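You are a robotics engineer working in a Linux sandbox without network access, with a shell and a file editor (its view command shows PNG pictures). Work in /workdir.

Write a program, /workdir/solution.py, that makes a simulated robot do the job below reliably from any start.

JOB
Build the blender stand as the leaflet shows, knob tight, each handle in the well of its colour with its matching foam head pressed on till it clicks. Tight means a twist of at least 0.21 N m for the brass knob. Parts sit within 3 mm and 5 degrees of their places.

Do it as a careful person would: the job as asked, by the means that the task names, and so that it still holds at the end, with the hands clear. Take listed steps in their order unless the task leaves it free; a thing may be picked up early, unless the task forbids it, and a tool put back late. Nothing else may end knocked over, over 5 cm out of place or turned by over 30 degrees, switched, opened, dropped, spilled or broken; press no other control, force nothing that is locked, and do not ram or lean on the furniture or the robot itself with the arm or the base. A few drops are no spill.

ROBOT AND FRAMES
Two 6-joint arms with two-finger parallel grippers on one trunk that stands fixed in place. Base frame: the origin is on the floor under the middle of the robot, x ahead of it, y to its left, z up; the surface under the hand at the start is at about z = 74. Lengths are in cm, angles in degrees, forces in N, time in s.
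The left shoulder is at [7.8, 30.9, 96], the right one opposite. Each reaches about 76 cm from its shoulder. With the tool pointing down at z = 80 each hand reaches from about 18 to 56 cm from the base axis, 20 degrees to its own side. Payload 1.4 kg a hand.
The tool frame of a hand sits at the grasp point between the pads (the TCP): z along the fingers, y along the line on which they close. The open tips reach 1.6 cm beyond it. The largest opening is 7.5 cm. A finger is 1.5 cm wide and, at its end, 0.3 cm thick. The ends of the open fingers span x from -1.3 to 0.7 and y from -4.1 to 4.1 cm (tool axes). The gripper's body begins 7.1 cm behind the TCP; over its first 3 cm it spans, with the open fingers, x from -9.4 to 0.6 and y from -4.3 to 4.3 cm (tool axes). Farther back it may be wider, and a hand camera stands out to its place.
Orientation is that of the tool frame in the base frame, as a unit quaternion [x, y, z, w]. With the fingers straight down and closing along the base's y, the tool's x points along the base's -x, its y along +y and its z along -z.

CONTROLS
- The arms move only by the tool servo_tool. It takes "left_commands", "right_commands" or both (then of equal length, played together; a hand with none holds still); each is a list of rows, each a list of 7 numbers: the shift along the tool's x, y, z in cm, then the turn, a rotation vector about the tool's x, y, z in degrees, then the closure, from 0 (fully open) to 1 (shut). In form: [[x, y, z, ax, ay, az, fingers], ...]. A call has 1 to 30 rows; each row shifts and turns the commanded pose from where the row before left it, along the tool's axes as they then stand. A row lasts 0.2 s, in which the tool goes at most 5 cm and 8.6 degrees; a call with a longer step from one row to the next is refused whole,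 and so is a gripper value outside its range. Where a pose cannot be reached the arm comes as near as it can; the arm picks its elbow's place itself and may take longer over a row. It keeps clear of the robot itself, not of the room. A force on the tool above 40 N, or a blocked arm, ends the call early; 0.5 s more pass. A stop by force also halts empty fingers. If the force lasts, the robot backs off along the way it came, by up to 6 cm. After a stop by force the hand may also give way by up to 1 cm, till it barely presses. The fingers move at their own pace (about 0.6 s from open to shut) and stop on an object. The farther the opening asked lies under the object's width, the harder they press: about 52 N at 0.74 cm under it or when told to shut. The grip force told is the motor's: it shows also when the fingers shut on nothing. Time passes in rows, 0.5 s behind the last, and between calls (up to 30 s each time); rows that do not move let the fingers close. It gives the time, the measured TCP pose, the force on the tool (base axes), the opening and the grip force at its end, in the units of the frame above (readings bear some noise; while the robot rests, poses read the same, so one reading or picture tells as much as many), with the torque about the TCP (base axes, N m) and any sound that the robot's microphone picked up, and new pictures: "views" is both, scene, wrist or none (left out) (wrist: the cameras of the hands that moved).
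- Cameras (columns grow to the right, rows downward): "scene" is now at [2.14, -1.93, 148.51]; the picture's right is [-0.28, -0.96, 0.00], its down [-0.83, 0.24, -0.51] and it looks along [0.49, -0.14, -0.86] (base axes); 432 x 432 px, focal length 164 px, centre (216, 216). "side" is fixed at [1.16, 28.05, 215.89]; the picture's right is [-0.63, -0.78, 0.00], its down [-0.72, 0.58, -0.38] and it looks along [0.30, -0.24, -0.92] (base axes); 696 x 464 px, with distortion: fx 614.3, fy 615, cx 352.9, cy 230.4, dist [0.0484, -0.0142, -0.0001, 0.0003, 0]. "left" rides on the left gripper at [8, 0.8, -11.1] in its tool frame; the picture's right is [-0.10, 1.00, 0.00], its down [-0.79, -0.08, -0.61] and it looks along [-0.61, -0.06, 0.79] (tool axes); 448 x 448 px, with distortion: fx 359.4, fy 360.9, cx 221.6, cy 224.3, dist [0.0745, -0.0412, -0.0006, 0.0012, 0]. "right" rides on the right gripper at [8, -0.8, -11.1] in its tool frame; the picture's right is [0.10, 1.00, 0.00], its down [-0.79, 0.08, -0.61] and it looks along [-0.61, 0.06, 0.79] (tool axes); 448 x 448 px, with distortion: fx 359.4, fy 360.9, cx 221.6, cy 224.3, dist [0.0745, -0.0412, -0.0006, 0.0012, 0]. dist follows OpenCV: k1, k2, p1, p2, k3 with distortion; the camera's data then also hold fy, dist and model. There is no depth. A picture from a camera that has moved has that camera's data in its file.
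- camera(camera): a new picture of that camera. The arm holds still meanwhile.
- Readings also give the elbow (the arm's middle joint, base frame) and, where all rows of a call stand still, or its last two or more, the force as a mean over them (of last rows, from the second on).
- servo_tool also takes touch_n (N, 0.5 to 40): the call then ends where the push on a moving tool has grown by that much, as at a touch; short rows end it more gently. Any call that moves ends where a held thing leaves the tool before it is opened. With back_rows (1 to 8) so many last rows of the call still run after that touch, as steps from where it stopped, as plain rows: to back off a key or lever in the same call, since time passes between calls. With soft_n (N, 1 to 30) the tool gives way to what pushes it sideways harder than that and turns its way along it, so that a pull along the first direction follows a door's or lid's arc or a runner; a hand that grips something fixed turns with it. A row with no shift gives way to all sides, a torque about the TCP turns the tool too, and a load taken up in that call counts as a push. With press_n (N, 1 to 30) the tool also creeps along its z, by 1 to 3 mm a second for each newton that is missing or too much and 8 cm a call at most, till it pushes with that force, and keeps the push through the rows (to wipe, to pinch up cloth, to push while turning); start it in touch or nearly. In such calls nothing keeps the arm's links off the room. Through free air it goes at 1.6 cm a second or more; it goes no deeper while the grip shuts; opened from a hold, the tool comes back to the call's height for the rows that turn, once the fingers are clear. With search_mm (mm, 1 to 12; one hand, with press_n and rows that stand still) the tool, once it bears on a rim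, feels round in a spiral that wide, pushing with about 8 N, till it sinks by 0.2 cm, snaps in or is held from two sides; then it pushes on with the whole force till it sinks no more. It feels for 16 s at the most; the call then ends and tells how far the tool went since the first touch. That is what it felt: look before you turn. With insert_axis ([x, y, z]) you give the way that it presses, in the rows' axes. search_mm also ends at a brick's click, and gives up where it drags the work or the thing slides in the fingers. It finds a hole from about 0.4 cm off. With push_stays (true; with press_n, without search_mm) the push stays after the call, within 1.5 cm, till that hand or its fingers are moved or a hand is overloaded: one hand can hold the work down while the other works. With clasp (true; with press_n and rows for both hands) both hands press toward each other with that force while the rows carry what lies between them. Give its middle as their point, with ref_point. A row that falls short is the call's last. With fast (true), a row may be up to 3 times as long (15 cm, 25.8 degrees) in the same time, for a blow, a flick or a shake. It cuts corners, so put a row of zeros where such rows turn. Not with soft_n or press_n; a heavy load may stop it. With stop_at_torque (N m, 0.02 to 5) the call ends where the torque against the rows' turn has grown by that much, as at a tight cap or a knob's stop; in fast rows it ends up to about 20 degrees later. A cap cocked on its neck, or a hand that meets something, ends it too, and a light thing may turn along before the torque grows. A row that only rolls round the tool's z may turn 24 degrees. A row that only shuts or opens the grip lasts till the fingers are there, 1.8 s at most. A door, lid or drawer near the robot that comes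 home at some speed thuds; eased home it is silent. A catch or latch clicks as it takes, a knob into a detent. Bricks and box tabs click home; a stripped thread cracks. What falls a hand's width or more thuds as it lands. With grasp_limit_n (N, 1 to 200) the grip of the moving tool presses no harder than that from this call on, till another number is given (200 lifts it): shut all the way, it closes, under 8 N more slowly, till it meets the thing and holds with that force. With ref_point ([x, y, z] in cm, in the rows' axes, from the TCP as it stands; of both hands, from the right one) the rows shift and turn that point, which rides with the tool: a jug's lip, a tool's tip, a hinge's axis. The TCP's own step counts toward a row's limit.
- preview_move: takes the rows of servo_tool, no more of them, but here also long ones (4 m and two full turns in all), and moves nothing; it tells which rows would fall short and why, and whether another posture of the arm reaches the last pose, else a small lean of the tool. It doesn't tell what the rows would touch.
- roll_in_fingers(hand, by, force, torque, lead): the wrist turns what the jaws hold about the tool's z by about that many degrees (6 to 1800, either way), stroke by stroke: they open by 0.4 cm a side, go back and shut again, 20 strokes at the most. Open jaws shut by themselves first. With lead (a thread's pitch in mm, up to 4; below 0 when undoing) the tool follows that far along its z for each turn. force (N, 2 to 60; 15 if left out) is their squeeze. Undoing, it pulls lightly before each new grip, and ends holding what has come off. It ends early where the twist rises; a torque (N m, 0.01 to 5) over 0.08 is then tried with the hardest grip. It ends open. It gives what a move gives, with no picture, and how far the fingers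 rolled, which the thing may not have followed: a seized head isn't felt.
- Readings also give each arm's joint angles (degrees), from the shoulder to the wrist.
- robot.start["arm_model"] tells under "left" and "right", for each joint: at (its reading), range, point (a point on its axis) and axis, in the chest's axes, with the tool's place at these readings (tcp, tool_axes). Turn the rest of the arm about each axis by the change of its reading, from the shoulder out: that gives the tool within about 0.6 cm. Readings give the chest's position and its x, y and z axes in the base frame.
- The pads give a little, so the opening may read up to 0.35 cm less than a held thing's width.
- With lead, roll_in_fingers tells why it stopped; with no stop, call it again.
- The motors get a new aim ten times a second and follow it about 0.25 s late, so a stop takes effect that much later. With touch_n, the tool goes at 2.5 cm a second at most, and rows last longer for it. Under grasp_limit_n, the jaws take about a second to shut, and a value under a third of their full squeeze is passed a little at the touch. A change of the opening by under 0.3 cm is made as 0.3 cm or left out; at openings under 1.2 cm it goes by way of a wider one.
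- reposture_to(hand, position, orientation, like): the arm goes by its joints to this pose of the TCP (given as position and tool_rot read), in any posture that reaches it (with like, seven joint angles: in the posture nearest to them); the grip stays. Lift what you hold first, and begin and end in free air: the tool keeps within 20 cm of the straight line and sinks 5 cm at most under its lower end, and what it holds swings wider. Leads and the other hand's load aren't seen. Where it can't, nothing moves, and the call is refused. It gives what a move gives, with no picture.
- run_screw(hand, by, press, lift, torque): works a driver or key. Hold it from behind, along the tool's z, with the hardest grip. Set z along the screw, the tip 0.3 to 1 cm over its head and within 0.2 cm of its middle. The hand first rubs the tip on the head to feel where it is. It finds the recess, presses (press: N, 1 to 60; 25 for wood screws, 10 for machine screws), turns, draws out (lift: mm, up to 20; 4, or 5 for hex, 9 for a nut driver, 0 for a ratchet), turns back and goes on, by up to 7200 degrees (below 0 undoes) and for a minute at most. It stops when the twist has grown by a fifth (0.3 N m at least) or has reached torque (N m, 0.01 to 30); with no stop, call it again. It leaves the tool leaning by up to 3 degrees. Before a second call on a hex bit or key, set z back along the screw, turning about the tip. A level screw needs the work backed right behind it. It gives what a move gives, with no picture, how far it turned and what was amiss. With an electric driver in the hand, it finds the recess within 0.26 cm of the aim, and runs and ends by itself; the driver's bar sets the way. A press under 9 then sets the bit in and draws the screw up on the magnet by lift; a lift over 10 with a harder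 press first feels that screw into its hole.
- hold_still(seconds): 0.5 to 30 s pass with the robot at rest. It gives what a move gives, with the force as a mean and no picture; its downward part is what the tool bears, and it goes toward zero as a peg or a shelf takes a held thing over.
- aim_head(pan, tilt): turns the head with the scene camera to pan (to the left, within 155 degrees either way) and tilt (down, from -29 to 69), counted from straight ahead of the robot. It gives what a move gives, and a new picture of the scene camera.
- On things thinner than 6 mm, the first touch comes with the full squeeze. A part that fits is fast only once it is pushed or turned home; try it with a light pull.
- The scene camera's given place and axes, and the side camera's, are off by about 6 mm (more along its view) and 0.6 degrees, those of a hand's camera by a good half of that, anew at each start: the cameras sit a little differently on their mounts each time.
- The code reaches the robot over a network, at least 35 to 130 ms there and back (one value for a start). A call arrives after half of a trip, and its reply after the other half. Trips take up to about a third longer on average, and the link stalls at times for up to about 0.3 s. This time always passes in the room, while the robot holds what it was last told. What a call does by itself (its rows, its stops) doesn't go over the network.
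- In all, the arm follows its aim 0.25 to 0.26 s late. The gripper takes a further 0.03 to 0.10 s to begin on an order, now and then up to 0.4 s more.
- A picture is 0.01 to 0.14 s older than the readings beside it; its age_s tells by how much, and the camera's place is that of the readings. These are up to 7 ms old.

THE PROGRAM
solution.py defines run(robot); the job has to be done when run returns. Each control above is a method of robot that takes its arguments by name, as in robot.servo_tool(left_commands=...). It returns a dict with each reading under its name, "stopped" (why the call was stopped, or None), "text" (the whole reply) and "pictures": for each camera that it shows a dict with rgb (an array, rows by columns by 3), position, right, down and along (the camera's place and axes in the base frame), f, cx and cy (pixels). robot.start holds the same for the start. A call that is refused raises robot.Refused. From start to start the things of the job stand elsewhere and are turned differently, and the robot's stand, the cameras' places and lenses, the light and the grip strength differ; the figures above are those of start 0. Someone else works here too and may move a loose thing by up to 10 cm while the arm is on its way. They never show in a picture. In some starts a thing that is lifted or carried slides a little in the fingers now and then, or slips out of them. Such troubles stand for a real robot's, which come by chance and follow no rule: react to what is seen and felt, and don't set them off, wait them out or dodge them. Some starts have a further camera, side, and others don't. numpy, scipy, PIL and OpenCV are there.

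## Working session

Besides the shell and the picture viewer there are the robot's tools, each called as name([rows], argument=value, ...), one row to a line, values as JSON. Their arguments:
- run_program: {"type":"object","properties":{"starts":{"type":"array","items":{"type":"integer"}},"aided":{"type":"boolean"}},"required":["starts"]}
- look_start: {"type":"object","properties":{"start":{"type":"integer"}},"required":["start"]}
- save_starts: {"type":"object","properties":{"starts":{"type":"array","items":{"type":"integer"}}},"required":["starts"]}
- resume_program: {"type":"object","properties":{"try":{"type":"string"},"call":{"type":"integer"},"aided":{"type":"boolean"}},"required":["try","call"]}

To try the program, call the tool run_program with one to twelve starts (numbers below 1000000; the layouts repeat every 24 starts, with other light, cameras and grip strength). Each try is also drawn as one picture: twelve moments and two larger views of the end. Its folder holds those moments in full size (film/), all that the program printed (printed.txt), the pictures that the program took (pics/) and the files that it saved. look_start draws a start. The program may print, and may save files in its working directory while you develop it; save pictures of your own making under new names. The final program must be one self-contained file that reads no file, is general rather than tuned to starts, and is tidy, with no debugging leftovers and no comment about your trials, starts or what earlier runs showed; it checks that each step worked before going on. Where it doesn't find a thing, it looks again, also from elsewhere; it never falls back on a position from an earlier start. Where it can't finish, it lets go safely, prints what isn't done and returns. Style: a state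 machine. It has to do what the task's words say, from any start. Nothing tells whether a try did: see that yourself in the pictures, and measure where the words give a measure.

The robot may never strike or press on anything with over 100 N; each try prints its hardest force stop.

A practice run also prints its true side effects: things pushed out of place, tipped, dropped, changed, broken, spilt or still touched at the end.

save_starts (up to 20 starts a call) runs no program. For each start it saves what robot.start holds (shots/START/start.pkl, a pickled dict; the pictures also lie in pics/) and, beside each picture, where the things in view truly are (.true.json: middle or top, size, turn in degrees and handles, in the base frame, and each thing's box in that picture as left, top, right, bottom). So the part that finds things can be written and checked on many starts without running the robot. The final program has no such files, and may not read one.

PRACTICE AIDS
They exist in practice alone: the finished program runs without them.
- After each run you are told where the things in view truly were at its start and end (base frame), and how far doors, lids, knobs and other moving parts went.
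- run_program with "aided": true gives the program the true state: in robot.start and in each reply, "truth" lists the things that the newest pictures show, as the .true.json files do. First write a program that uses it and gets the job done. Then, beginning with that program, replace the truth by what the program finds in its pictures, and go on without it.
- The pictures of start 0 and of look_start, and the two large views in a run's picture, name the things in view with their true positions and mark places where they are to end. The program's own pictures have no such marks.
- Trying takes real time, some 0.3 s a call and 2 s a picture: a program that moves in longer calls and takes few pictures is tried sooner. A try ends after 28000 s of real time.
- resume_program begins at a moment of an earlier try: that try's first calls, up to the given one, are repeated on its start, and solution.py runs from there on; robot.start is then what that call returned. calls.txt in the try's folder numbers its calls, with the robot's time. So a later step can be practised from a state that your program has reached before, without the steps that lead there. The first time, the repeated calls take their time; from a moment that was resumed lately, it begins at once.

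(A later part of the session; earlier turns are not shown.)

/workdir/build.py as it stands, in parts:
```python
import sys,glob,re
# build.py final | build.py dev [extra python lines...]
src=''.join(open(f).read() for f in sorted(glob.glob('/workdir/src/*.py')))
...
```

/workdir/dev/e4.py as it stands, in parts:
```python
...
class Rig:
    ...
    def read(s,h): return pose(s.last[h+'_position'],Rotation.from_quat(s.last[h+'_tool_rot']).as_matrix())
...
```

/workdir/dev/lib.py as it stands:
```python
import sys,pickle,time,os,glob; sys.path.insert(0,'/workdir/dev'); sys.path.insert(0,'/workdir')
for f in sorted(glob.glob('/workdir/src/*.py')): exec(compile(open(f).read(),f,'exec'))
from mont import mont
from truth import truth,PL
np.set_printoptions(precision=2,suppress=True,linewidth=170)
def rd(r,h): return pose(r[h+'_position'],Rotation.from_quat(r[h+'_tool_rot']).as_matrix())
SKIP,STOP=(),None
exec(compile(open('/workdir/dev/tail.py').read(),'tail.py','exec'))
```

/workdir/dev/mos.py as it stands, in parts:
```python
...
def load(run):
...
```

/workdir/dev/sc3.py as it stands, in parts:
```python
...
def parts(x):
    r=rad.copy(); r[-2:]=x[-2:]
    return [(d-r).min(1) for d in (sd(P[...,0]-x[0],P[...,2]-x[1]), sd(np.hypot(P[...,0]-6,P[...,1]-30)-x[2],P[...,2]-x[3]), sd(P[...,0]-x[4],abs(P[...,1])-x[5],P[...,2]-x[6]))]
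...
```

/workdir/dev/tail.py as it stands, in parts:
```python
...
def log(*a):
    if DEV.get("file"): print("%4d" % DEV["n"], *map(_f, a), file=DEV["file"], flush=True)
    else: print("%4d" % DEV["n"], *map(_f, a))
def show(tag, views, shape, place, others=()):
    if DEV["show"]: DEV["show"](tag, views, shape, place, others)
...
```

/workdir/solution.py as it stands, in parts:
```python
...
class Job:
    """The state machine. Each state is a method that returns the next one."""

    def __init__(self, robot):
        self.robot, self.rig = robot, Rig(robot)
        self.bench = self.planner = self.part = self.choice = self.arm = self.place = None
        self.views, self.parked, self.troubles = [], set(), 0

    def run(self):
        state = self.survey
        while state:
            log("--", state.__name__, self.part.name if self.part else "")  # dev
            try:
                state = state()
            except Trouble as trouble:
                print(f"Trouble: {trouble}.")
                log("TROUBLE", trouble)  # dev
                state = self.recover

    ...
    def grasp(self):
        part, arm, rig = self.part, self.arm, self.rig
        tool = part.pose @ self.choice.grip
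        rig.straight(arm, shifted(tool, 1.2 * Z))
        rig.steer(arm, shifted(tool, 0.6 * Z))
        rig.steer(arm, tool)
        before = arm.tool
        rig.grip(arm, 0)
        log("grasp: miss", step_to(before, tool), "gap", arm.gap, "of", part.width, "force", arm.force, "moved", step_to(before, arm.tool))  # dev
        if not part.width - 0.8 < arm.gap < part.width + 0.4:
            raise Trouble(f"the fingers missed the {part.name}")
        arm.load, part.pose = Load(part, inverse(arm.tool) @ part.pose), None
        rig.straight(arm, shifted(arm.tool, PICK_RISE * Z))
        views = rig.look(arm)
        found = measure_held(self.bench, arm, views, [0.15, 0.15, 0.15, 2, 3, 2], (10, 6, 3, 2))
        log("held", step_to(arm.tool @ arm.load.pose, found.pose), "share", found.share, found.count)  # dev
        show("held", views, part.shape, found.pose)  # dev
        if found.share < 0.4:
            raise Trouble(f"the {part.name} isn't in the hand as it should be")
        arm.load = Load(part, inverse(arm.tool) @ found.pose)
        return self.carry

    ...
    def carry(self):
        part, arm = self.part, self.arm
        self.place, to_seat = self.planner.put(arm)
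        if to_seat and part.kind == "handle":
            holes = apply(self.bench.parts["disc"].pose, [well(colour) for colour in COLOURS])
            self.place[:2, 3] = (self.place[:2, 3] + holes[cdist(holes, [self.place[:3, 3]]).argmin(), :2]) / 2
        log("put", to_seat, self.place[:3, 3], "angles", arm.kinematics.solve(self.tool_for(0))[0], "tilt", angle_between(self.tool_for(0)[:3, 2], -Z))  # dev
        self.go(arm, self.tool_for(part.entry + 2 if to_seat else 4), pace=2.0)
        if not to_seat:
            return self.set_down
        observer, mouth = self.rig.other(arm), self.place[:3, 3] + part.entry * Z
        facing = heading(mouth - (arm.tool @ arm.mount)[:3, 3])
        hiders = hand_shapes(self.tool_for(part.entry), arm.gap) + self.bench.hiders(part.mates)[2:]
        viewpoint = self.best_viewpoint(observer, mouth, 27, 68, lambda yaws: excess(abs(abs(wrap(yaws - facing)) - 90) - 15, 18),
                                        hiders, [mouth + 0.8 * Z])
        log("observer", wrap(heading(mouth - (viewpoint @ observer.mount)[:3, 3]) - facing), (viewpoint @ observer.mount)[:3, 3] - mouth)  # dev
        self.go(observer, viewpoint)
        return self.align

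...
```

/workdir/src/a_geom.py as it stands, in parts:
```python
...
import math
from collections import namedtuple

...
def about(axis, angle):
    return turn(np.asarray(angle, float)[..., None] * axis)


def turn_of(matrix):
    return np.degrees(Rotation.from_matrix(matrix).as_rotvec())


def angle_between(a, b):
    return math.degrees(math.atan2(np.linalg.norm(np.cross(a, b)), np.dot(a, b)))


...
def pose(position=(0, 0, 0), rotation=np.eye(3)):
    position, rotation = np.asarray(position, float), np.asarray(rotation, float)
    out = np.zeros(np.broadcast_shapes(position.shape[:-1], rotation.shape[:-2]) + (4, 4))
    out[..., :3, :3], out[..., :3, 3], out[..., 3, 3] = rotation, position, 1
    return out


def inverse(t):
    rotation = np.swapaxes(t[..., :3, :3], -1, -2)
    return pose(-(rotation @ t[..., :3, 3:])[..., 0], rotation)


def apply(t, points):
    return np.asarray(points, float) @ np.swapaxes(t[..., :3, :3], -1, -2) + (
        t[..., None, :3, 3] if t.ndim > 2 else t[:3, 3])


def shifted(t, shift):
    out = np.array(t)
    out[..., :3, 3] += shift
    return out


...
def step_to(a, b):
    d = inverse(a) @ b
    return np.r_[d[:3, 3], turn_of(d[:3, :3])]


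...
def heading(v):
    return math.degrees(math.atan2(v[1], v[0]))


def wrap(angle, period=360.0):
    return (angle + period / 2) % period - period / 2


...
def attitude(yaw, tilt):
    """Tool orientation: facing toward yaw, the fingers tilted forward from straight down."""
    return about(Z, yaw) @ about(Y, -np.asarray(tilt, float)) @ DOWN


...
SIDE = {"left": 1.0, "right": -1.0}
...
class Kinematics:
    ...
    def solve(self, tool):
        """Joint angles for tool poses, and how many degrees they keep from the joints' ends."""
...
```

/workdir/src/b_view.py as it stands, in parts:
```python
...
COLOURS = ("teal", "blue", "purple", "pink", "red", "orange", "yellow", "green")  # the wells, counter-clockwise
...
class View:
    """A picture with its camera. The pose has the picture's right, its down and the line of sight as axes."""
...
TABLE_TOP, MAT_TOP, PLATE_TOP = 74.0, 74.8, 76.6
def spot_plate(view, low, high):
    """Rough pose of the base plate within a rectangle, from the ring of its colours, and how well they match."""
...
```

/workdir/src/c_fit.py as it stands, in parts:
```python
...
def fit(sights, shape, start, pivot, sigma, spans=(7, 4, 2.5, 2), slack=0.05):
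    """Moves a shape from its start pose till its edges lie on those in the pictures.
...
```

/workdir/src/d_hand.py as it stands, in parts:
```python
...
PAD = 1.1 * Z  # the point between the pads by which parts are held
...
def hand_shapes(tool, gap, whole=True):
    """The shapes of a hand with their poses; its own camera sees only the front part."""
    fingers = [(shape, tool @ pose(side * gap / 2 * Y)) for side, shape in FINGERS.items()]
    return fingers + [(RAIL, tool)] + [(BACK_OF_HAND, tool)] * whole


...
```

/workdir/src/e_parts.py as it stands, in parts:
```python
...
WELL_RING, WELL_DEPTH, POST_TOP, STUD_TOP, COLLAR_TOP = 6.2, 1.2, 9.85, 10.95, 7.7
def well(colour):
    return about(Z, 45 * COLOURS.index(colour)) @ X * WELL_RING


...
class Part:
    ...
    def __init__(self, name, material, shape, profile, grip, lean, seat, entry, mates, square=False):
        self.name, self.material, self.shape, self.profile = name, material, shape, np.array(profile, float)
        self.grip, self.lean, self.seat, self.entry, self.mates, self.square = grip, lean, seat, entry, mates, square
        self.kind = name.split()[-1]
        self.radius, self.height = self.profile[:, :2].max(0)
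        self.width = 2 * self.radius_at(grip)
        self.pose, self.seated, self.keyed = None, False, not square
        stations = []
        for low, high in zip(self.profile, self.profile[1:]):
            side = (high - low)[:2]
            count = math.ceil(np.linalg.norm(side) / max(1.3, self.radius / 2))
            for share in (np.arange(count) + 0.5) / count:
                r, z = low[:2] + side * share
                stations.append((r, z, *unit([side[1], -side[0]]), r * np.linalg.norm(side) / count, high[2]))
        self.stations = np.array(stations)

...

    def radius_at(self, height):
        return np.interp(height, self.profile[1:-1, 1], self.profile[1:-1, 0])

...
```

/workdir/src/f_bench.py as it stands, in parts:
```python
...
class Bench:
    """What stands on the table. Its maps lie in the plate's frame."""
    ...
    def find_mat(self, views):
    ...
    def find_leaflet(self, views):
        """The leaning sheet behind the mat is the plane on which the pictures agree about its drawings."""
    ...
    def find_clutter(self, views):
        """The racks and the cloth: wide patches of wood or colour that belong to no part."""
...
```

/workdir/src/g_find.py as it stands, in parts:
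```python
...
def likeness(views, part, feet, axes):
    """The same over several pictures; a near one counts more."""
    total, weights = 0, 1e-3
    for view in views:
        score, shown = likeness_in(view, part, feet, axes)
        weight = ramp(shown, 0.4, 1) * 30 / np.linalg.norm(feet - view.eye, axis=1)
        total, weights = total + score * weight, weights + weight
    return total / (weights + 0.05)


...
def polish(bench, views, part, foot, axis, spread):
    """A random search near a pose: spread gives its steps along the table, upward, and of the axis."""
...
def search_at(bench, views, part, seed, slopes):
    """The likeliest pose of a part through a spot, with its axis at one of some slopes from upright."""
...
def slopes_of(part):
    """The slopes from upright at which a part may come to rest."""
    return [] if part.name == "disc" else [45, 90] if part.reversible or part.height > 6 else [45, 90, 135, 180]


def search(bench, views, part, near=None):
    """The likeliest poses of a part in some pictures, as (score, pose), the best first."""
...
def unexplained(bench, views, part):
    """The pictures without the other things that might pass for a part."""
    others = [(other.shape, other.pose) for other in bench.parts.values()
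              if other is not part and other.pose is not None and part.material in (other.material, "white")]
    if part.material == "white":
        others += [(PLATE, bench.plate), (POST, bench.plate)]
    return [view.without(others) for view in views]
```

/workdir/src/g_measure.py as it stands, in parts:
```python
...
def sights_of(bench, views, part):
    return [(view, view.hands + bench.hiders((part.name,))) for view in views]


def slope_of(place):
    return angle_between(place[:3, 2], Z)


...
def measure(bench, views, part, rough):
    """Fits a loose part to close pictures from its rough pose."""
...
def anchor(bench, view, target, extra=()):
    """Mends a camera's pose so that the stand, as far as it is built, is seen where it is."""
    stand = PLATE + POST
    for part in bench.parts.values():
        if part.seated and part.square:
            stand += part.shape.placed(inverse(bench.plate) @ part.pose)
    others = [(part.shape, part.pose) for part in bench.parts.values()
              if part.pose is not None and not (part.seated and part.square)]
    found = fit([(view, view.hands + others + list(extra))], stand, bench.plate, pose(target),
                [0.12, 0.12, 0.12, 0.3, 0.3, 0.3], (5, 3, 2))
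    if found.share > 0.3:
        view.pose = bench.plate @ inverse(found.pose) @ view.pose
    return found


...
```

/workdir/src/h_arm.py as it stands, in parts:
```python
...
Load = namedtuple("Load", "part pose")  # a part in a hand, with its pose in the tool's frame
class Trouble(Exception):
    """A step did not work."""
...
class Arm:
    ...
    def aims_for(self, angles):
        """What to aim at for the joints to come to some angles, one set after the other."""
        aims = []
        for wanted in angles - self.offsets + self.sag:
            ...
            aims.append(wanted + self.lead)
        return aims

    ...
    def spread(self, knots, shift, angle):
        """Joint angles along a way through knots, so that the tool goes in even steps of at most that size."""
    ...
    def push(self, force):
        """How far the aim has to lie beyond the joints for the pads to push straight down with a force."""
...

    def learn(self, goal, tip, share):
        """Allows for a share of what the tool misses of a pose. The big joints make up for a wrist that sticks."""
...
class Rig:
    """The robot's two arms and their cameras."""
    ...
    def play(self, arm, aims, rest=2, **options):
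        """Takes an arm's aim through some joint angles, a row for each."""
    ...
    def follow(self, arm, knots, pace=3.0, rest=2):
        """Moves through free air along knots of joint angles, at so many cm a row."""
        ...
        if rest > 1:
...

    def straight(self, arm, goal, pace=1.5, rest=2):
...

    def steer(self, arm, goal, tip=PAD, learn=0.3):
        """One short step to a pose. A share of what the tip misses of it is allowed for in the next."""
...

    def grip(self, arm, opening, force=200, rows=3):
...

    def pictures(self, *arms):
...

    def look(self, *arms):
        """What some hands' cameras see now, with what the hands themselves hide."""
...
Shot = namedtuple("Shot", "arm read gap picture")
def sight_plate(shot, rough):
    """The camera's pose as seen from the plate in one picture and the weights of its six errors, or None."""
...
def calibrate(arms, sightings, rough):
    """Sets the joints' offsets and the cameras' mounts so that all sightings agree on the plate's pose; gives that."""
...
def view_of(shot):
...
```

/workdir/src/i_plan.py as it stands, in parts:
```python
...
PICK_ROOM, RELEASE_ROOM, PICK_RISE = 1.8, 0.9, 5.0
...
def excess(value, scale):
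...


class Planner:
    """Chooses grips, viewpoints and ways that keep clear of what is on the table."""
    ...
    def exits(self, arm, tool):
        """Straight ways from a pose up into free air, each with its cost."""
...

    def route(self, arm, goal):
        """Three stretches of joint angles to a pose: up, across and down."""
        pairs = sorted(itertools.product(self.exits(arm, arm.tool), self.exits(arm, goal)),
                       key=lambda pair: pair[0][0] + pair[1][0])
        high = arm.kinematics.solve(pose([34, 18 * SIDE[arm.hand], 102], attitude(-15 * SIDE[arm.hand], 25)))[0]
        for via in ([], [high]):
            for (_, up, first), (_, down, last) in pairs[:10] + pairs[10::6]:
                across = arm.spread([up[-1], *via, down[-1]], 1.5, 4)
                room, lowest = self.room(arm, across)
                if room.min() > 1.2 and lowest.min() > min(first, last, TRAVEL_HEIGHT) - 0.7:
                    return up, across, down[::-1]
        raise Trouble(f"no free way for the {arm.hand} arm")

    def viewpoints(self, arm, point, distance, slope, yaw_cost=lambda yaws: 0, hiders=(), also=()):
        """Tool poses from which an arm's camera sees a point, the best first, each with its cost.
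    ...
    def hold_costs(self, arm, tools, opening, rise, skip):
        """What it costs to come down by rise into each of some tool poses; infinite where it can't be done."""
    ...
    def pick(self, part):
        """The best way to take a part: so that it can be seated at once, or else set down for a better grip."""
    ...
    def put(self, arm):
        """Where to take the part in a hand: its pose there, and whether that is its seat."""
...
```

```bash
cd /workdir; cat > src/j_scout.py <<'E'


# ---------------------------------------------------------------------------------------------- looking around

# places to look at, in the plate's frame on an arm's own side: x, y, distance, slope of the view, its turn outward
SURVEY = ((-17, 12, 38, 20, 0), (-17, 32, 38, 20, 0), (-4, 34, 36, 25, 20), (10, 34, 36, 35, 0), (10, 16, 34, 35, 0),
          (-6, 18, 36, 25, 30))
ROUND_THE_PLATE = ((0, 0, 30, 25, 0), (0, 0, 30, 35, 45), (0, 0, 32, 60, 35), (0, 0, 30, 55, 0), (0, 0, 32, 60, -35),
                   (0, 0, 30, 35, -50))


def parking(arm):
    return pose([26, 45 * SIDE[arm.hand], 103], attitude(30 * SIDE[arm.hand], 10))


def facing(yaw, scale):
    """A cost for the yaws of a camera that should face one way."""
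    return lambda yaws: (wrap(yaws - yaw) / scale) ** 2


class Scout:
    """Moves the arms through free air, and finds things with their cameras."""

    def __init__(self, rig, bench, planner):
        self.rig, self.bench, self.planner = rig, bench, planner

    def go(self, arm, goal, pace=3.0, rest=2):
        up, across, down = self.planner.route(arm, goal)
        self.rig.follow(arm, [*up[1:], *across[1:], *down[1:]], pace, rest)

    def park(self, arm):
        if np.linalg.norm(step_to(arm.tool, parking(arm))) > 5:
            self.go(arm, parking(arm), rest=0)

    def viewpoint(self, arm, *wish):
        options = self.planner.viewpoints(arm, *wish)
        if not options:
            raise Trouble(f"no place for the {arm.hand} camera")
        return options[0][1]

    def look_at(self, arm, *wish):
        self.go(arm, self.viewpoint(arm, *wish), rest=1)
        return self.rig.look(arm)[0]

    def nearest_arm(self, point):
        return min(self.rig.arms, key=lambda arm: np.linalg.norm(arm.kinematics.root - point))

    def sweep(self, stops):
        """Pictures of places beside the plate, from one arm after the other."""
        shots = []
        for arm in self.rig.arms:
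            self.park(self.rig.other(arm))
            for x, y, distance, slope, aside in stops:
                point = apply(self.bench.plate, [x, y * SIDE[arm.hand], 0])
                yaw = heading(point - arm.kinematics.root) + aside * SIDE[arm.hand]
                self.go(arm, self.viewpoint(arm, point, distance, slope, facing(yaw, 20)), rest=1)
                picture = self.rig.pictures(arm)[0]
                shots.append(Shot(arm, arm.read, arm.gap, picture))
        return shots

    def inspect(self, part, rough):
        """Two close looks at where a part should be. Gives its fitted pose, or None if it isn't there."""
        bench, point = self.bench, apply(rough, part.height / 2 * Z)
        arm, hiders = self.nearest_arm(point), bench.hiders((part.name,))
        self.park(self.rig.other(arm))
        distance = 20 + part.radius + 0.7 * part.height
        views = [self.look_at(arm, point, distance, 10, lambda yaws: 0, hiders)]
        first = heading(point - views[0].eye)
        views.append(self.look_at(arm, point, distance, 50, lambda yaws: excess(45 - abs(wrap(yaws - first)), 20), hiders))
        clean = unexplained(bench, views, part)
        options = [polish(bench, clean, part, rough[:3, 3], rough[:3, 2], (0.3, 0.25, 0.1)),
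                   search_at(bench, clean, part, point, [0])]
        if slopes_of(part) and max(option[0] for option in options) < 0.85:
            options.append(search_at(bench, clean, part, point, slopes_of(part)))
        found = max((measure(bench, views, part, pose(foot, swing(Z, axis))) for _, foot, axis in options),
                    key=lambda result: result.share)
        score = likeness(clean, part, found.pose[None, :3, 3], found.pose[None, :3, 2])[0]
        log("inspect", part.name, found.pose[:3, 3], "slope", slope_of(found.pose), "yaw", heading(found.pose[:3, 0]), "share", found.share, found.count, "like", score, [o[0] for o in options])  # dev
        show("inspect", views, part.shape, found.pose)  # dev
        return found.pose if found.share > 0.55 and score > 0.45 else None

    def hunt(self, part, near):
        """Looks for a part round a place, then on the whole table. Gives its fitted pose, or None."""
        if near is not None:
            arm = self.nearest_arm(near)
            self.park(self.rig.other(arm))
            ahead = heading(near - arm.kinematics.root)
            views = [self.look_at(arm, np.r_[near[:2], MAT_TOP], 42, 25, facing(ahead + aside, 25)) for aside in (-45, 0, 45)]
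            found = self.verify(part, views, near, 2)
            if found is not None:
                return found
        return self.verify(part, [view_of(shot) for shot in self.sweep(SURVEY + ROUND_THE_PLATE[:1])], None, 4)

    def verify(self, part, views, near, count):
        """Inspects the likeliest places of a part in some pictures."""
        tried = []
        for score, rough in search(self.bench, unexplained(self.bench, views, part), part, near):
            if score > 0.3 and len(tried) < count and all(np.linalg.norm(rough[:3, 3] - spot) > 2 for spot in tried):
                log("seek", score, rough[:3, 3], slope_of(rough))  # dev
                tried.append(rough[:3, 3])
                found = self.inspect(part, rough)
                if found is not None:
                    return found
        return None
E
cat > src/j_seat.py <<'E'


# ---------------------------------------------------------------------------------------------- putting a part in

FLEX = 0.022  # cm that the hand gives, unseen by the joints, for each newton
PITCH = 0.1
PECKS = ((0, 0, 0), (1, 0, 0), (-1, 0, 0), (0, 1, 2), (0, -1, -2), (0, 0, 0), (1.5, 1, -3), (-1.5, 1, 3), (1.5, -1, 3),
         (-1.5, -1, -3))  # where to try a mouth: ahead, to the left (in steps of PECK) and twisted
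PECK = 0.12


class Fitter:
    """Guides the part in one hand into its place, while the other hand's camera looks on."""

    def __init__(self, rig, bench, arm, place):
        self.rig, self.bench, self.arm, self.place = rig, bench, arm, place
        self.part, self.aside = arm.load.part, pose()

    def tool_for(self, rise):
        """The tool's pose that holds the part so high above its place."""
        return shifted(self.place @ self.aside, rise * Z) @ inverse(self.arm.load.pose)

    def rise(self):
        return (self.arm.tool @ self.arm.load.pose)[2, 3] - self.place[2, 3] + FLEX * max(self.arm.force[2] - 2, 0)

    def anchored_views(self, point, hiders=()):
        """Pictures from both hands, set right by the stand, and how many pixels each may still be off."""
        views = self.rig.look(self.arm, self.rig.other(self.arm))
        return views, [0.1 if anchor(self.bench, view, point, hiders) else 4.0 for view in views]

    def sight(self):
        """Looks at the held part and the stand, and notes how the part is held."""
        arm, part, bench = self.arm, self.part, self.bench
        held = (part.shape, arm.tool @ arm.load.pose)
        views, slack = self.anchored_views(self.place[:3, 3] + part.entry * Z, [held])
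        if part.kind == "head":
            handle = bench.parts[part.mates[0]]
            found = fit([(view, hiders + [held]) for view, hiders in sights_of(bench, views, handle)], handle.shape,
                        handle.pose, bench.seat(handle), [0.05, 0.05, 0.1, 1.5, 1.5, 0.01], (6, 4, 2.5, 2), slack)
            log("  handle", step_to(bench.seat(handle), found.pose), found.share, found.count)  # dev
            if found.share > 0.4:
                handle.pose = found.pose
                self.place[:3, 3] = apply(handle.pose, COLLAR_TOP * Z)
        was = arm.tool @ arm.load.pose  # dev
        found = measure_held(bench, arm, views, [0.3, 0.3, 0.3, 3, 4, 3], slack)
        show("sight", views, part.shape, found.pose, bench.hiders())  # dev
        log("  sight: change", step_to(was, found.pose), "share", found.share, found.count, "at", step_to(self.place, found.pose), slack)  # dev

    def lower(self, rise, step, limit=np.inf, learn=0.3):
        """Lowers the part in steps to a height above its place; tells whether it got there without pushing too hard."""
        arm, start, foot = self.arm, self.rise(), self.arm.load.pose[:3, 3]
        for height in np.linspace(start, rise, math.ceil(abs(start - rise) / step) + 1)[1:]:
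            self.rig.steer(arm, self.tool_for(height), foot, 0)
            log("   to %.2f" % height, step_to(shifted(self.place, height * Z), arm.tool @ arm.load.pose), "F", arm.force, "T", arm.torque, "rise", self.rise())  # dev
            if arm.force[2] > limit:
                return False
            if arm.force[2] < 4:
                arm.learn(self.tool_for(height), foot, learn)
        return True

    def enter(self, mouth, depth, limit):
        """Takes the part from above a mouth to a depth in it. Where it is held up there, it tries a little aside."""
        ahead = about(Z, heading(self.place[:3, 3] - self.arm.kinematics.root) - heading(self.place[:3, 0]))
        for count, (x, y, twist) in enumerate(PECKS):
            self.aside = pose(ahead @ [x * PECK, y * PECK, 0], about(Z, twist * self.part.square))
            if count:
                log("  PECK", count)  # dev
                self.lower(mouth + 0.8, 0.6)
                if not (x or y):
                    self.sight()
            if self.lower(mouth + 0.3, 0.3, limit):
                self.lower(mouth - depth - 0.6, 0.25, limit)
            if self.rise() < mouth - depth:
                self.aside = pose(self.aside[:3, 3] / 2)
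                return
        raise Trouble(f"the {self.part.name} doesn't go into its place")

    def slide_on(self):
        """Takes a part with a square bore down the post."""
        self.enter(POST_TOP - self.part.seat[2], 0.7, 11)
        drop = self.part.drop(self.arm.tool[2, 2])
        self.lower(drop if drop else -0.3, 0.6, 12, 0.15)

    def sink(self):
        """Takes a handle through its hole in the disc and into its well."""
        self.enter(self.part.entry, 0.7, 7)
        self.lower(WELL_DEPTH + 0.8, 0.6, 9, 0.15)
        self.enter(WELL_DEPTH, 0.5, 7)
        self.lower(-0.8, 0.3, 6)
        self.sight()  # dev

    def press_on(self):
        """Sets a head on its pin and presses till it clicks."""
        arm, rig = self.arm, self.rig
        self.lower(-0.4, 0.25, 5)
        self.sight()  # dev
        rig.said, base = "", arm.aim
        for force in (4, 8, 12, 16, 20, 25, 30):
            rig.play(arm, arm.spread([arm.aim, base + arm.push(force)], 0.3, 1.5)[1:])
            log("   press", force, step_to(self.place, arm.tool @ arm.load.pose), "F", arm.force, "T", arm.torque, "gap", arm.gap, "rise", self.rise())  # dev
            if "click" in rig.said:
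                break
        rig.play(arm, arm.spread([arm.aim, base], 0.3, 1.5)[1:])
        self.sight()  # dev


class Turner:
    """Turns the knob on its stud, stroke by stroke."""

    def __init__(self, rig, planner, arm, tool):
        self.rig, self.arm, self.part = rig, arm, planner.bench.parts["knob"]
        self.axis, self.tool, self.yaw, self.turned = planner.bench.seat(self.part)[:3, 3], tool, 0.0, 0.0
        yaws = np.arange(-90.0, 91, 5)
        tools = self.tools(yaws)
        free = planner.hold_costs(arm, tools, self.part.width + RELEASE_ROOM, 0, ("knob", *self.part.mates)) < 7
        blocked = np.r_[-95, yaws[~free & (yaws != 0)], 95]
        self.end, self.start = blocked[blocked < 0].max() + 5, blocked[blocked > 0].min() - 5
        log("  turner", self.start, self.end)  # dev
        if self.start - self.end < 10:
            raise Trouble("no room to turn the knob")

    def tools(self, yaws):
        return pose(self.axis - self.turned / 360 * PITCH * Z, about(Z, yaws)) @ pose(-self.axis) @ self.tool

    def swing(self, yaw, step, **options):
        yaws = np.linspace(self.yaw, yaw, math.ceil(abs(yaw - self.yaw) / step) + 2)[1:]
        knots = self.arm.spread([self.arm.angles, *self.arm.kinematics.solve(self.tools(yaws))[0]], 1.0, step)
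        try:
            self.rig.play(self.arm, self.arm.aims_for(knots[1:]), **options)
        finally:
            self.yaw = turn_of(self.arm.tool[:3, :3] @ self.tool[:3, :3].T)[2]

    def twist(self):
        """The torque against the turn, about the stud."""
        return self.arm.torque[2] + np.cross((self.arm.tool[:3, 3] - self.axis) / 100, self.arm.force)[2]

    def regrip(self, force):
        self.rig.grip(self.arm, self.part.width + RELEASE_ROOM, rows=1)
        self.swing(self.start, 7)
        for share in (0.7, 0.4):
            self.arm.learn(self.tools(self.start), PAD, share)
            self.rig.steer(self.arm, self.tools(self.start), learn=0)
        self.rig.grip(self.arm, 0, force, rows=1)

    def stroke(self, torque):
        """Turns on till the stroke ends; tells whether the twist has grown by a torque before that."""
        start, tight = self.yaw, False
        try:
            self.swing(self.end, 6, stop_at_torque=torque)
        except Stopped:
            tight = True
        self.turned += start - self.yaw
        log("  stroke", self.turned, tight, "twist", self.twist(), "F", self.arm.force, "miss", step_to(self.tools(self.yaw), self.arm.tool), "gap", self.arm.gap)  # dev
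        return tight
E
cat > src/k_job.py <<'E'


# ---------------------------------------------------------------------------------------------- the job

STEPS = ("spacer", "disc", "sleeve", "knob", "handle", "head")
PATIENCE = 6  # troubles with one part before it is given up


class Job:
    """The state machine. Each state is a method that returns the next one."""

    def __init__(self, robot):
        self.robot, self.rig = robot, Rig(robot)
        self.bench = self.planner = self.scout = None
        self.part = self.choice = self.arm = self.fitter = None
        self.troubles, self.reviews = Counter(), 0

    def run(self):
        state = self.survey
        while state:
            log("--", state.__name__, self.part.name if self.part else "")  # dev
            try:
                state = state()
            except Trouble as trouble:
                print(f"Trouble: {trouble}.")
                log("TROUBLE", trouble)  # dev
                self.troubles[self.part] += 1
                state = self.recover if self.troubles[self.part] < 2 * PATIENCE else None

    # ------------------------------------------------------------------ finding things

    def survey(self):
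        """Finds the plate, calibrates the arms on it and maps the table."""
        for arm in self.rig.arms:
            self.rig.follow(arm, [arm.kinematics.solve(parking(arm))[0]], rest=0)
        scene = View(self.robot.aim_head(pan=0, tilt=55)["pictures"]["scene"])
        rough, _ = spot_plate(scene, (25, -35), (75, 35))
        bench = self.bench = Bench(rough)
        self.planner = Planner(self.rig, bench)
        self.scout = Scout(self.rig, bench, self.planner)
        shots = self.scout.sweep(SURVEY + ROUND_THE_PLATE)
        sightings = [(shot, *seen) for shot in shots for seen in [sight_plate(shot, rough)] if seen]
        bench.plate = calibrate(self.rig.arms, sightings, rough)
        log("plate", self.bench.plate[:3, 3], heading(self.bench.plate[:3, 0]), len(sightings), [a.offsets for a in self.rig.arms])  # dev
        take_stock(bench, [view_of(shot) for shot in shots])
        return self.choose

    def choose(self):
        """The next part of the leaflet's first open step: far seats first, and what gave trouble last."""
        todo = [part for part in self.bench.parts.values() if not part.seated]
        if not todo:
            return self.review
        part = self.part = min(todo, key=lambda p: (STEPS.index(p.kind), self.troubles[p] // 2, -self.bench.seat(p)[0, 3]))
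        if self.part.name in SKIP: self.part.seated = True; return self.choose  # dev
        if self.part.kind == STOP: return None  # dev
        return self.locate if self.troubles[part] < PATIENCE else self.finish

    def locate(self):
        part = self.part
        found = None if part.pose is None else self.scout.inspect(part, part.pose)
        if found is None:
            part.lose()
            found = self.scout.hunt(part, part.last_seen)
        if found is None:
            self.troubles[part] += 1
            raise Trouble(f"the {part.name} is nowhere to be seen")
        part.pose, part.keyed = found, not part.square or slope_of(found) < 25
        return self.approach

    # ------------------------------------------------------------------ taking a part

    def approach(self):
        part = self.part
        choice = self.choice = self.planner.pick(part)
        arm = self.arm = choice.arm
        part.pose = choice.pose
        log("pick", arm.hand, "cost", choice.cost, "angles", arm.kinematics.solve(choice.pose @ choice.grip)[0], "tilt", angle_between((choice.pose @ choice.grip)[:3, 2], -Z))  # dev
        self.scout.park(self.rig.other(arm))
        self.rig.grip(arm, part.width + PICK_ROOM, rows=0)
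        self.scout.go(arm, shifted(part.pose @ choice.grip, PICK_RISE * Z))
        views = self.rig.look(arm)
        found = fit(sights_of(self.bench, views, part), part.known_shape, part.pose, pose(part.middle),
                    [0.2, 0.2, 0.05, 0.5, 0.5, 0.5], (10, 6, 3, 2))
        log("hover", found.pose[:3, 3] - part.pose[:3, 3], "share", found.share, found.count)  # dev
        show("hover", views, part.shape, found.pose)  # dev
        if found.share < 0.45:
            raise Trouble(f"the {part.name} isn't where it was")
        part.pose = found.pose
        return self.grasp

    def grasp(self):
        part, arm, rig = self.part, self.arm, self.rig
        tool = part.pose @ self.choice.grip
        rig.straight(arm, shifted(tool, 1.2 * Z))
        rig.steer(arm, shifted(tool, 0.6 * Z))
        rig.steer(arm, tool)
        before = arm.tool  # dev
        rig.grip(arm, 0)
        log("grasp: miss", step_to(before, tool), "gap", arm.gap, "of", part.width, "force", arm.force, "moved", step_to(before, arm.tool))  # dev
        if not part.fills(arm.gap):
            raise Trouble(f"the fingers missed the {part.name}")
        arm.load = Load(part, inverse(arm.tool) @ part.pose)
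        part.lose()
        rig.straight(arm, shifted(arm.tool, PICK_RISE * Z))
        return self.heft

    def heft(self):
        """Sees how the part lies in the fingers."""
        views = self.rig.look(self.arm)
        was = self.arm.tool @ self.arm.load.pose  # dev
        found = measure_held(self.bench, self.arm, views, [0.15, 0.15, 0.15, 2, 3, 2])
        log("held", step_to(was, found.pose), "share", found.share, found.count)  # dev
        show("held", views, self.part.shape, found.pose)  # dev
        return self.carry

    def carry(self):
        part, arm, bench = self.part, self.arm, self.bench
        place, to_seat = self.planner.put(arm)
        if to_seat and part.kind == "handle":
            holes = apply(bench.parts["disc"].pose, [well(colour) for colour in COLOURS])
            place[:2, 3] = (place[:2, 3] + holes[cdist(holes, [place[:3, 3]]).argmin(), :2]) / 2
        fitter = self.fitter = Fitter(self.rig, bench, arm, place)
        log("put", to_seat, place[:3, 3], "angles", arm.kinematics.solve(fitter.tool_for(0))[0], "tilt", angle_between(fitter.tool_for(0)[:3, 2], -Z))  # dev
        observer, mouth = self.rig.other(arm), place[:3, 3] + part.entry * Z
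        self.scout.park(observer)
        self.scout.go(arm, fitter.tool_for(part.entry + 2 if to_seat else 4), pace=2.0)
        if not to_seat:
            return self.set_down
        ahead = heading(mouth - (arm.tool @ arm.mount)[:3, 3])
        hiders = hand_shapes(fitter.tool_for(part.entry), arm.gap) + bench.hiders(part.mates)[2:]
        viewpoint = self.scout.viewpoint(observer, mouth, 27, 68, lambda yaws: excess(abs(abs(wrap(yaws - ahead)) - 90) - 15, 18),
                                         hiders, [mouth + 0.8 * Z])
        log("observer", wrap(heading(mouth - (viewpoint @ observer.mount)[:3, 3]) - ahead), (viewpoint @ observer.mount)[:3, 3] - mouth)  # dev
        self.scout.go(observer, viewpoint)
        return self.align

    def set_down(self):
        """Puts the part on the mat, to take it anew."""
        self.fitter.lower(-0.4, 0.4, 6)
        self.part.pose = self.arm.tool @ self.arm.load.pose
        self.let_go(PICK_RISE)
        return self.locate

    # ------------------------------------------------------------------ putting it in

    def align(self):
        for rise in (1.4, 0.5):
            self.fitter.lower(self.part.entry + rise, 0.3, 12)
            self.fitter.sight()
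        return self.screw_on if self.part.kind == "knob" else self.seat

    def seat(self):
        fitter = self.fitter
        {"handle": fitter.sink, "head": fitter.press_on}.get(self.part.kind, fitter.slide_on)()
        return self.release

    def screw_on(self):
        part, arm, fitter = self.part, self.arm, self.fitter
        fitter.enter(part.entry, 0.2, 5)
        fitter.aside = pose()
        turner = Turner(self.rig, self.planner, arm, fitter.tool_for(fitter.rise() - 0.1))
        self.rig.grip(arm, 0, 15, rows=1)
        while not turner.stroke(0.2):
            if turner.turned > 3600:
                break
            turner.regrip(15)
        KNOB_TEST(self, turner)  # dev
        return self.release

    def let_go(self, rise):
        arm = self.arm
        self.rig.grip(arm, self.part.width + RELEASE_ROOM)
        arm.load = None
        self.rig.straight(arm, shifted(arm.tool, rise * Z))

    def release(self):
        part = self.part
        top = STUD_TOP - part.seat[2] if part.square else part.height
        self.let_go(top + 1.8 - part.grip - self.fitter.rise())
        part.pose = self.fitter.place
        return self.check

    def check(self):
        part = self.part
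        views, slack = self.fitter.anchored_views(apply(part.pose, part.grip * Z))
        part.seated = confirm(self.bench, views, part, slack)
        if not part.seated:
            raise Trouble(f"the {part.name} isn't in its place")
        return self.choose

    # ------------------------------------------------------------------ troubles and the end

    def recover(self):
        """Goes on with a part that is still in the hand; else opens the hand and starts that part anew."""
        if self.scout is None:
            return self.survey
        arm = self.arm
        if arm is not None and arm.load is not None:
            if self.part.fills(arm.gap):
                self.rig.follow(arm, self.planner.way_out(arm)[1:], 1.5)
                return self.heft
            arm.load, self.part.last_seen = None, apply(arm.tool, PAD)
        if arm is not None:
            self.rig.grip(arm, max(arm.gap, self.part.width + RELEASE_ROOM))
        return self.choose

    def review(self):
        return self.finish

    def finish(self):
        for arm in self.rig.arms:
            self.scout.park(arm)
        undone = [part.name for part in self.bench.parts.values() if not part.seated]
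        print(f"Not done: {', '.join(undone)}." if undone else "The stand is built.")


def run(robot):
    Job(robot).run()
E
python - <<'E'
def sub(f,a,b,n=1):
    s=open(f).read(); assert s.count(a)>=1,(f,a); open(f,'w').write(s.replace(a,b) if n==0 else s.replace(a,b,n))
sub('src/a_geom.py','from collections import namedtuple','from collections import Counter, namedtuple')
sub('src/e_parts.py','''        self.pose, self.seated, self.keyed = None, False, not square
''','''        self.pose, self.last_seen, self.seated, self.keyed = None, None, False, not square
''')
sub('src/e_parts.py','''    def radius_at(self''','''    def lose(self):
        """It is no longer where it was."""
        if self.pose is not None:
            self.pose, self.last_seen = None, self.middle

    def fills(self, gap):
        """Whether fingers that are shut to a gap may be holding it."""
        return self.width - (1.5 if self.kind == "head" else 0.8) < gap < self.width + 0.4

    def radius_at(self''')
s=open('src/g_find.py').read()
s+='''

def take_stock(bench, views):
    """Maps the table and finds all parts on it: the tall ones first, as they may hide others."""
    bench.find_mat(views)
    bench.find_leaflet(views)
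    bench.clutter = []
    for part in sorted(bench.parts.values(), key=lambda part: (part.name == "sleeve", -max(part.height, 2 * part.radius))):
        if part.name == "spacer":
            bench.find_clutter(views)
        found = search(bench, unexplained(bench, views, part), part)
        if found:
            part.pose = found[0][1]
            log("found", part.name, found[0][0], part.middle, slope_of(part.pose))  # dev
'''
open('src/g_find.py','w').write(s)
s=open('src/g_measure.py').read()
s=s[:s.index('    if found.share > 0.3:')]+'''    if found.share < 0.3 or found.count < 15:
        return False
    view.pose = bench.plate @ inverse(found.pose) @ view.pose
    return True


def measure_held(bench, arm, views, sigma, slack=0.05):
    """Notes how a part lies in a hand; sigma is along the tool's axes, at the pads."""
    part, held = arm.load
    sights, pads = sights_of(bench, views, part), arm.tool @ pose(PAD)
    found = fit(sights, part.known_shape, arm.tool @ held, pads, sigma, (10, 6, 3, 2), slack)
    if found.share < 0.7:
        x, z, tilt = (a.ravel() for a in np.meshgrid(np.arange(-1.6, 1.7, 0.4), np.arange(-1.6, 1.7, 0.4), np.arange(-40, 41, 8)))
        slid = pads @ pose(np.c_[x, 0 * x, z], about(Y, tilt)) @ pose(-PAD) @ held
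        scores = likeness(views, part, slid[:, :3, 3], slid[:, :3, 2]) - 0.03 * np.hypot(np.hypot(x, z), tilt / 20)
        for start in slid[np.argsort(-scores)[:2]]:
            other = fit(sights, part.known_shape, start, pads, [0.3, 0.15, 0.3, 2, 8, 2], (10, 6, 3, 2), slack)
            log("  slid?", step_to(arm.tool @ held, other.pose), other.share, other.count, "was", found.share, found.count)  # dev
            if other.count > 1.15 * found.count:
                found = other
    if found.share < 0.4:
        show("held", views, part.shape, found.pose)  # dev
        raise Trouble(f"the {part.name} isn't in the hand as it should be")
    arm.load = Load(part, inverse(arm.tool) @ found.pose)
    return found


def confirm(bench, views, part, slack):
    """Whether pictures show a part in its seat."""
    loose = 0.03 if part.square or part.kind == "knob" else 0.15
    found = fit(sights_of(bench, views, part), part.shape, part.pose, pose(apply(part.pose, part.grip * Z)),
                [loose, loose, 0.3, 10 * loose, 10 * loose, 2], (8, 5, 3, 2), slack)
    miss = apply(found.pose, part.height / 2 * Z) - apply(bench.seat(part), part.height / 2 * Z)
    log("check", part.name, miss, "slope", slope_of(found.pose), "yaw", wrap(heading(found.pose[:3, 0]) - heading(bench.plate[:3, 0]), 90), "share", found.share, found.count, slack)  # dev
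    show("check", views, part.shape, found.pose)  # dev
    if found.share < 0.45:
        return False
    part.pose = found.pose if part.kind in ("disc", "handle", "head") else part.pose
    if LAX: return True  # dev
    return abs(miss[2]) < 0.2 and np.linalg.norm(miss) < 0.35 and slope_of(found.pose) < 5
'''
s=s.replace('''so that the stand, as far as it is built, is seen where it is."""''','''so that the stand is seen where it is; tells whether enough of it shows for that."""''')
open('src/g_measure.py','w').write(s)
sub('src/i_plan.py','''    def route(self, arm, goal):''','''    def way_out(self, arm):
        """Joint angles from where an arm is into free air."""
        ways = self.exits(arm, arm.tool)
        if not ways:
            raise Trouble(f"no way out for the {arm.hand} arm")
        return min(ways, key=lambda way: way[0])[1]

    def route(self, arm, goal):''')
sub('build.py','SKIP,STOP=(),None','SKIP,STOP,LAX=(),None,False')
sub('dev/lib.py','SKIP,STOP=(),None','SKIP,STOP,LAX=(),None,True\nKNOB_TEST=lambda *a:None')
E
cat > dev/x2.py <<'E'
LAX=True
def KNOB_TEST(job,t):
    arm=job.arm
    for force in (8,15,25,200):
        t.regrip(force); base=t.twist(); out=[]
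        for k in range(10):
            t.swing(t.start-2.5*(k+1),1.5); out.append(t.twist())
        log('  test force',force,'base',base,out,'yaw',t.start-t.yaw,'gap',arm.gap)
E
python build.py dev dev/x2.py; cd dev; python -c "
from lib import *"
```

```text
2055 lines
```

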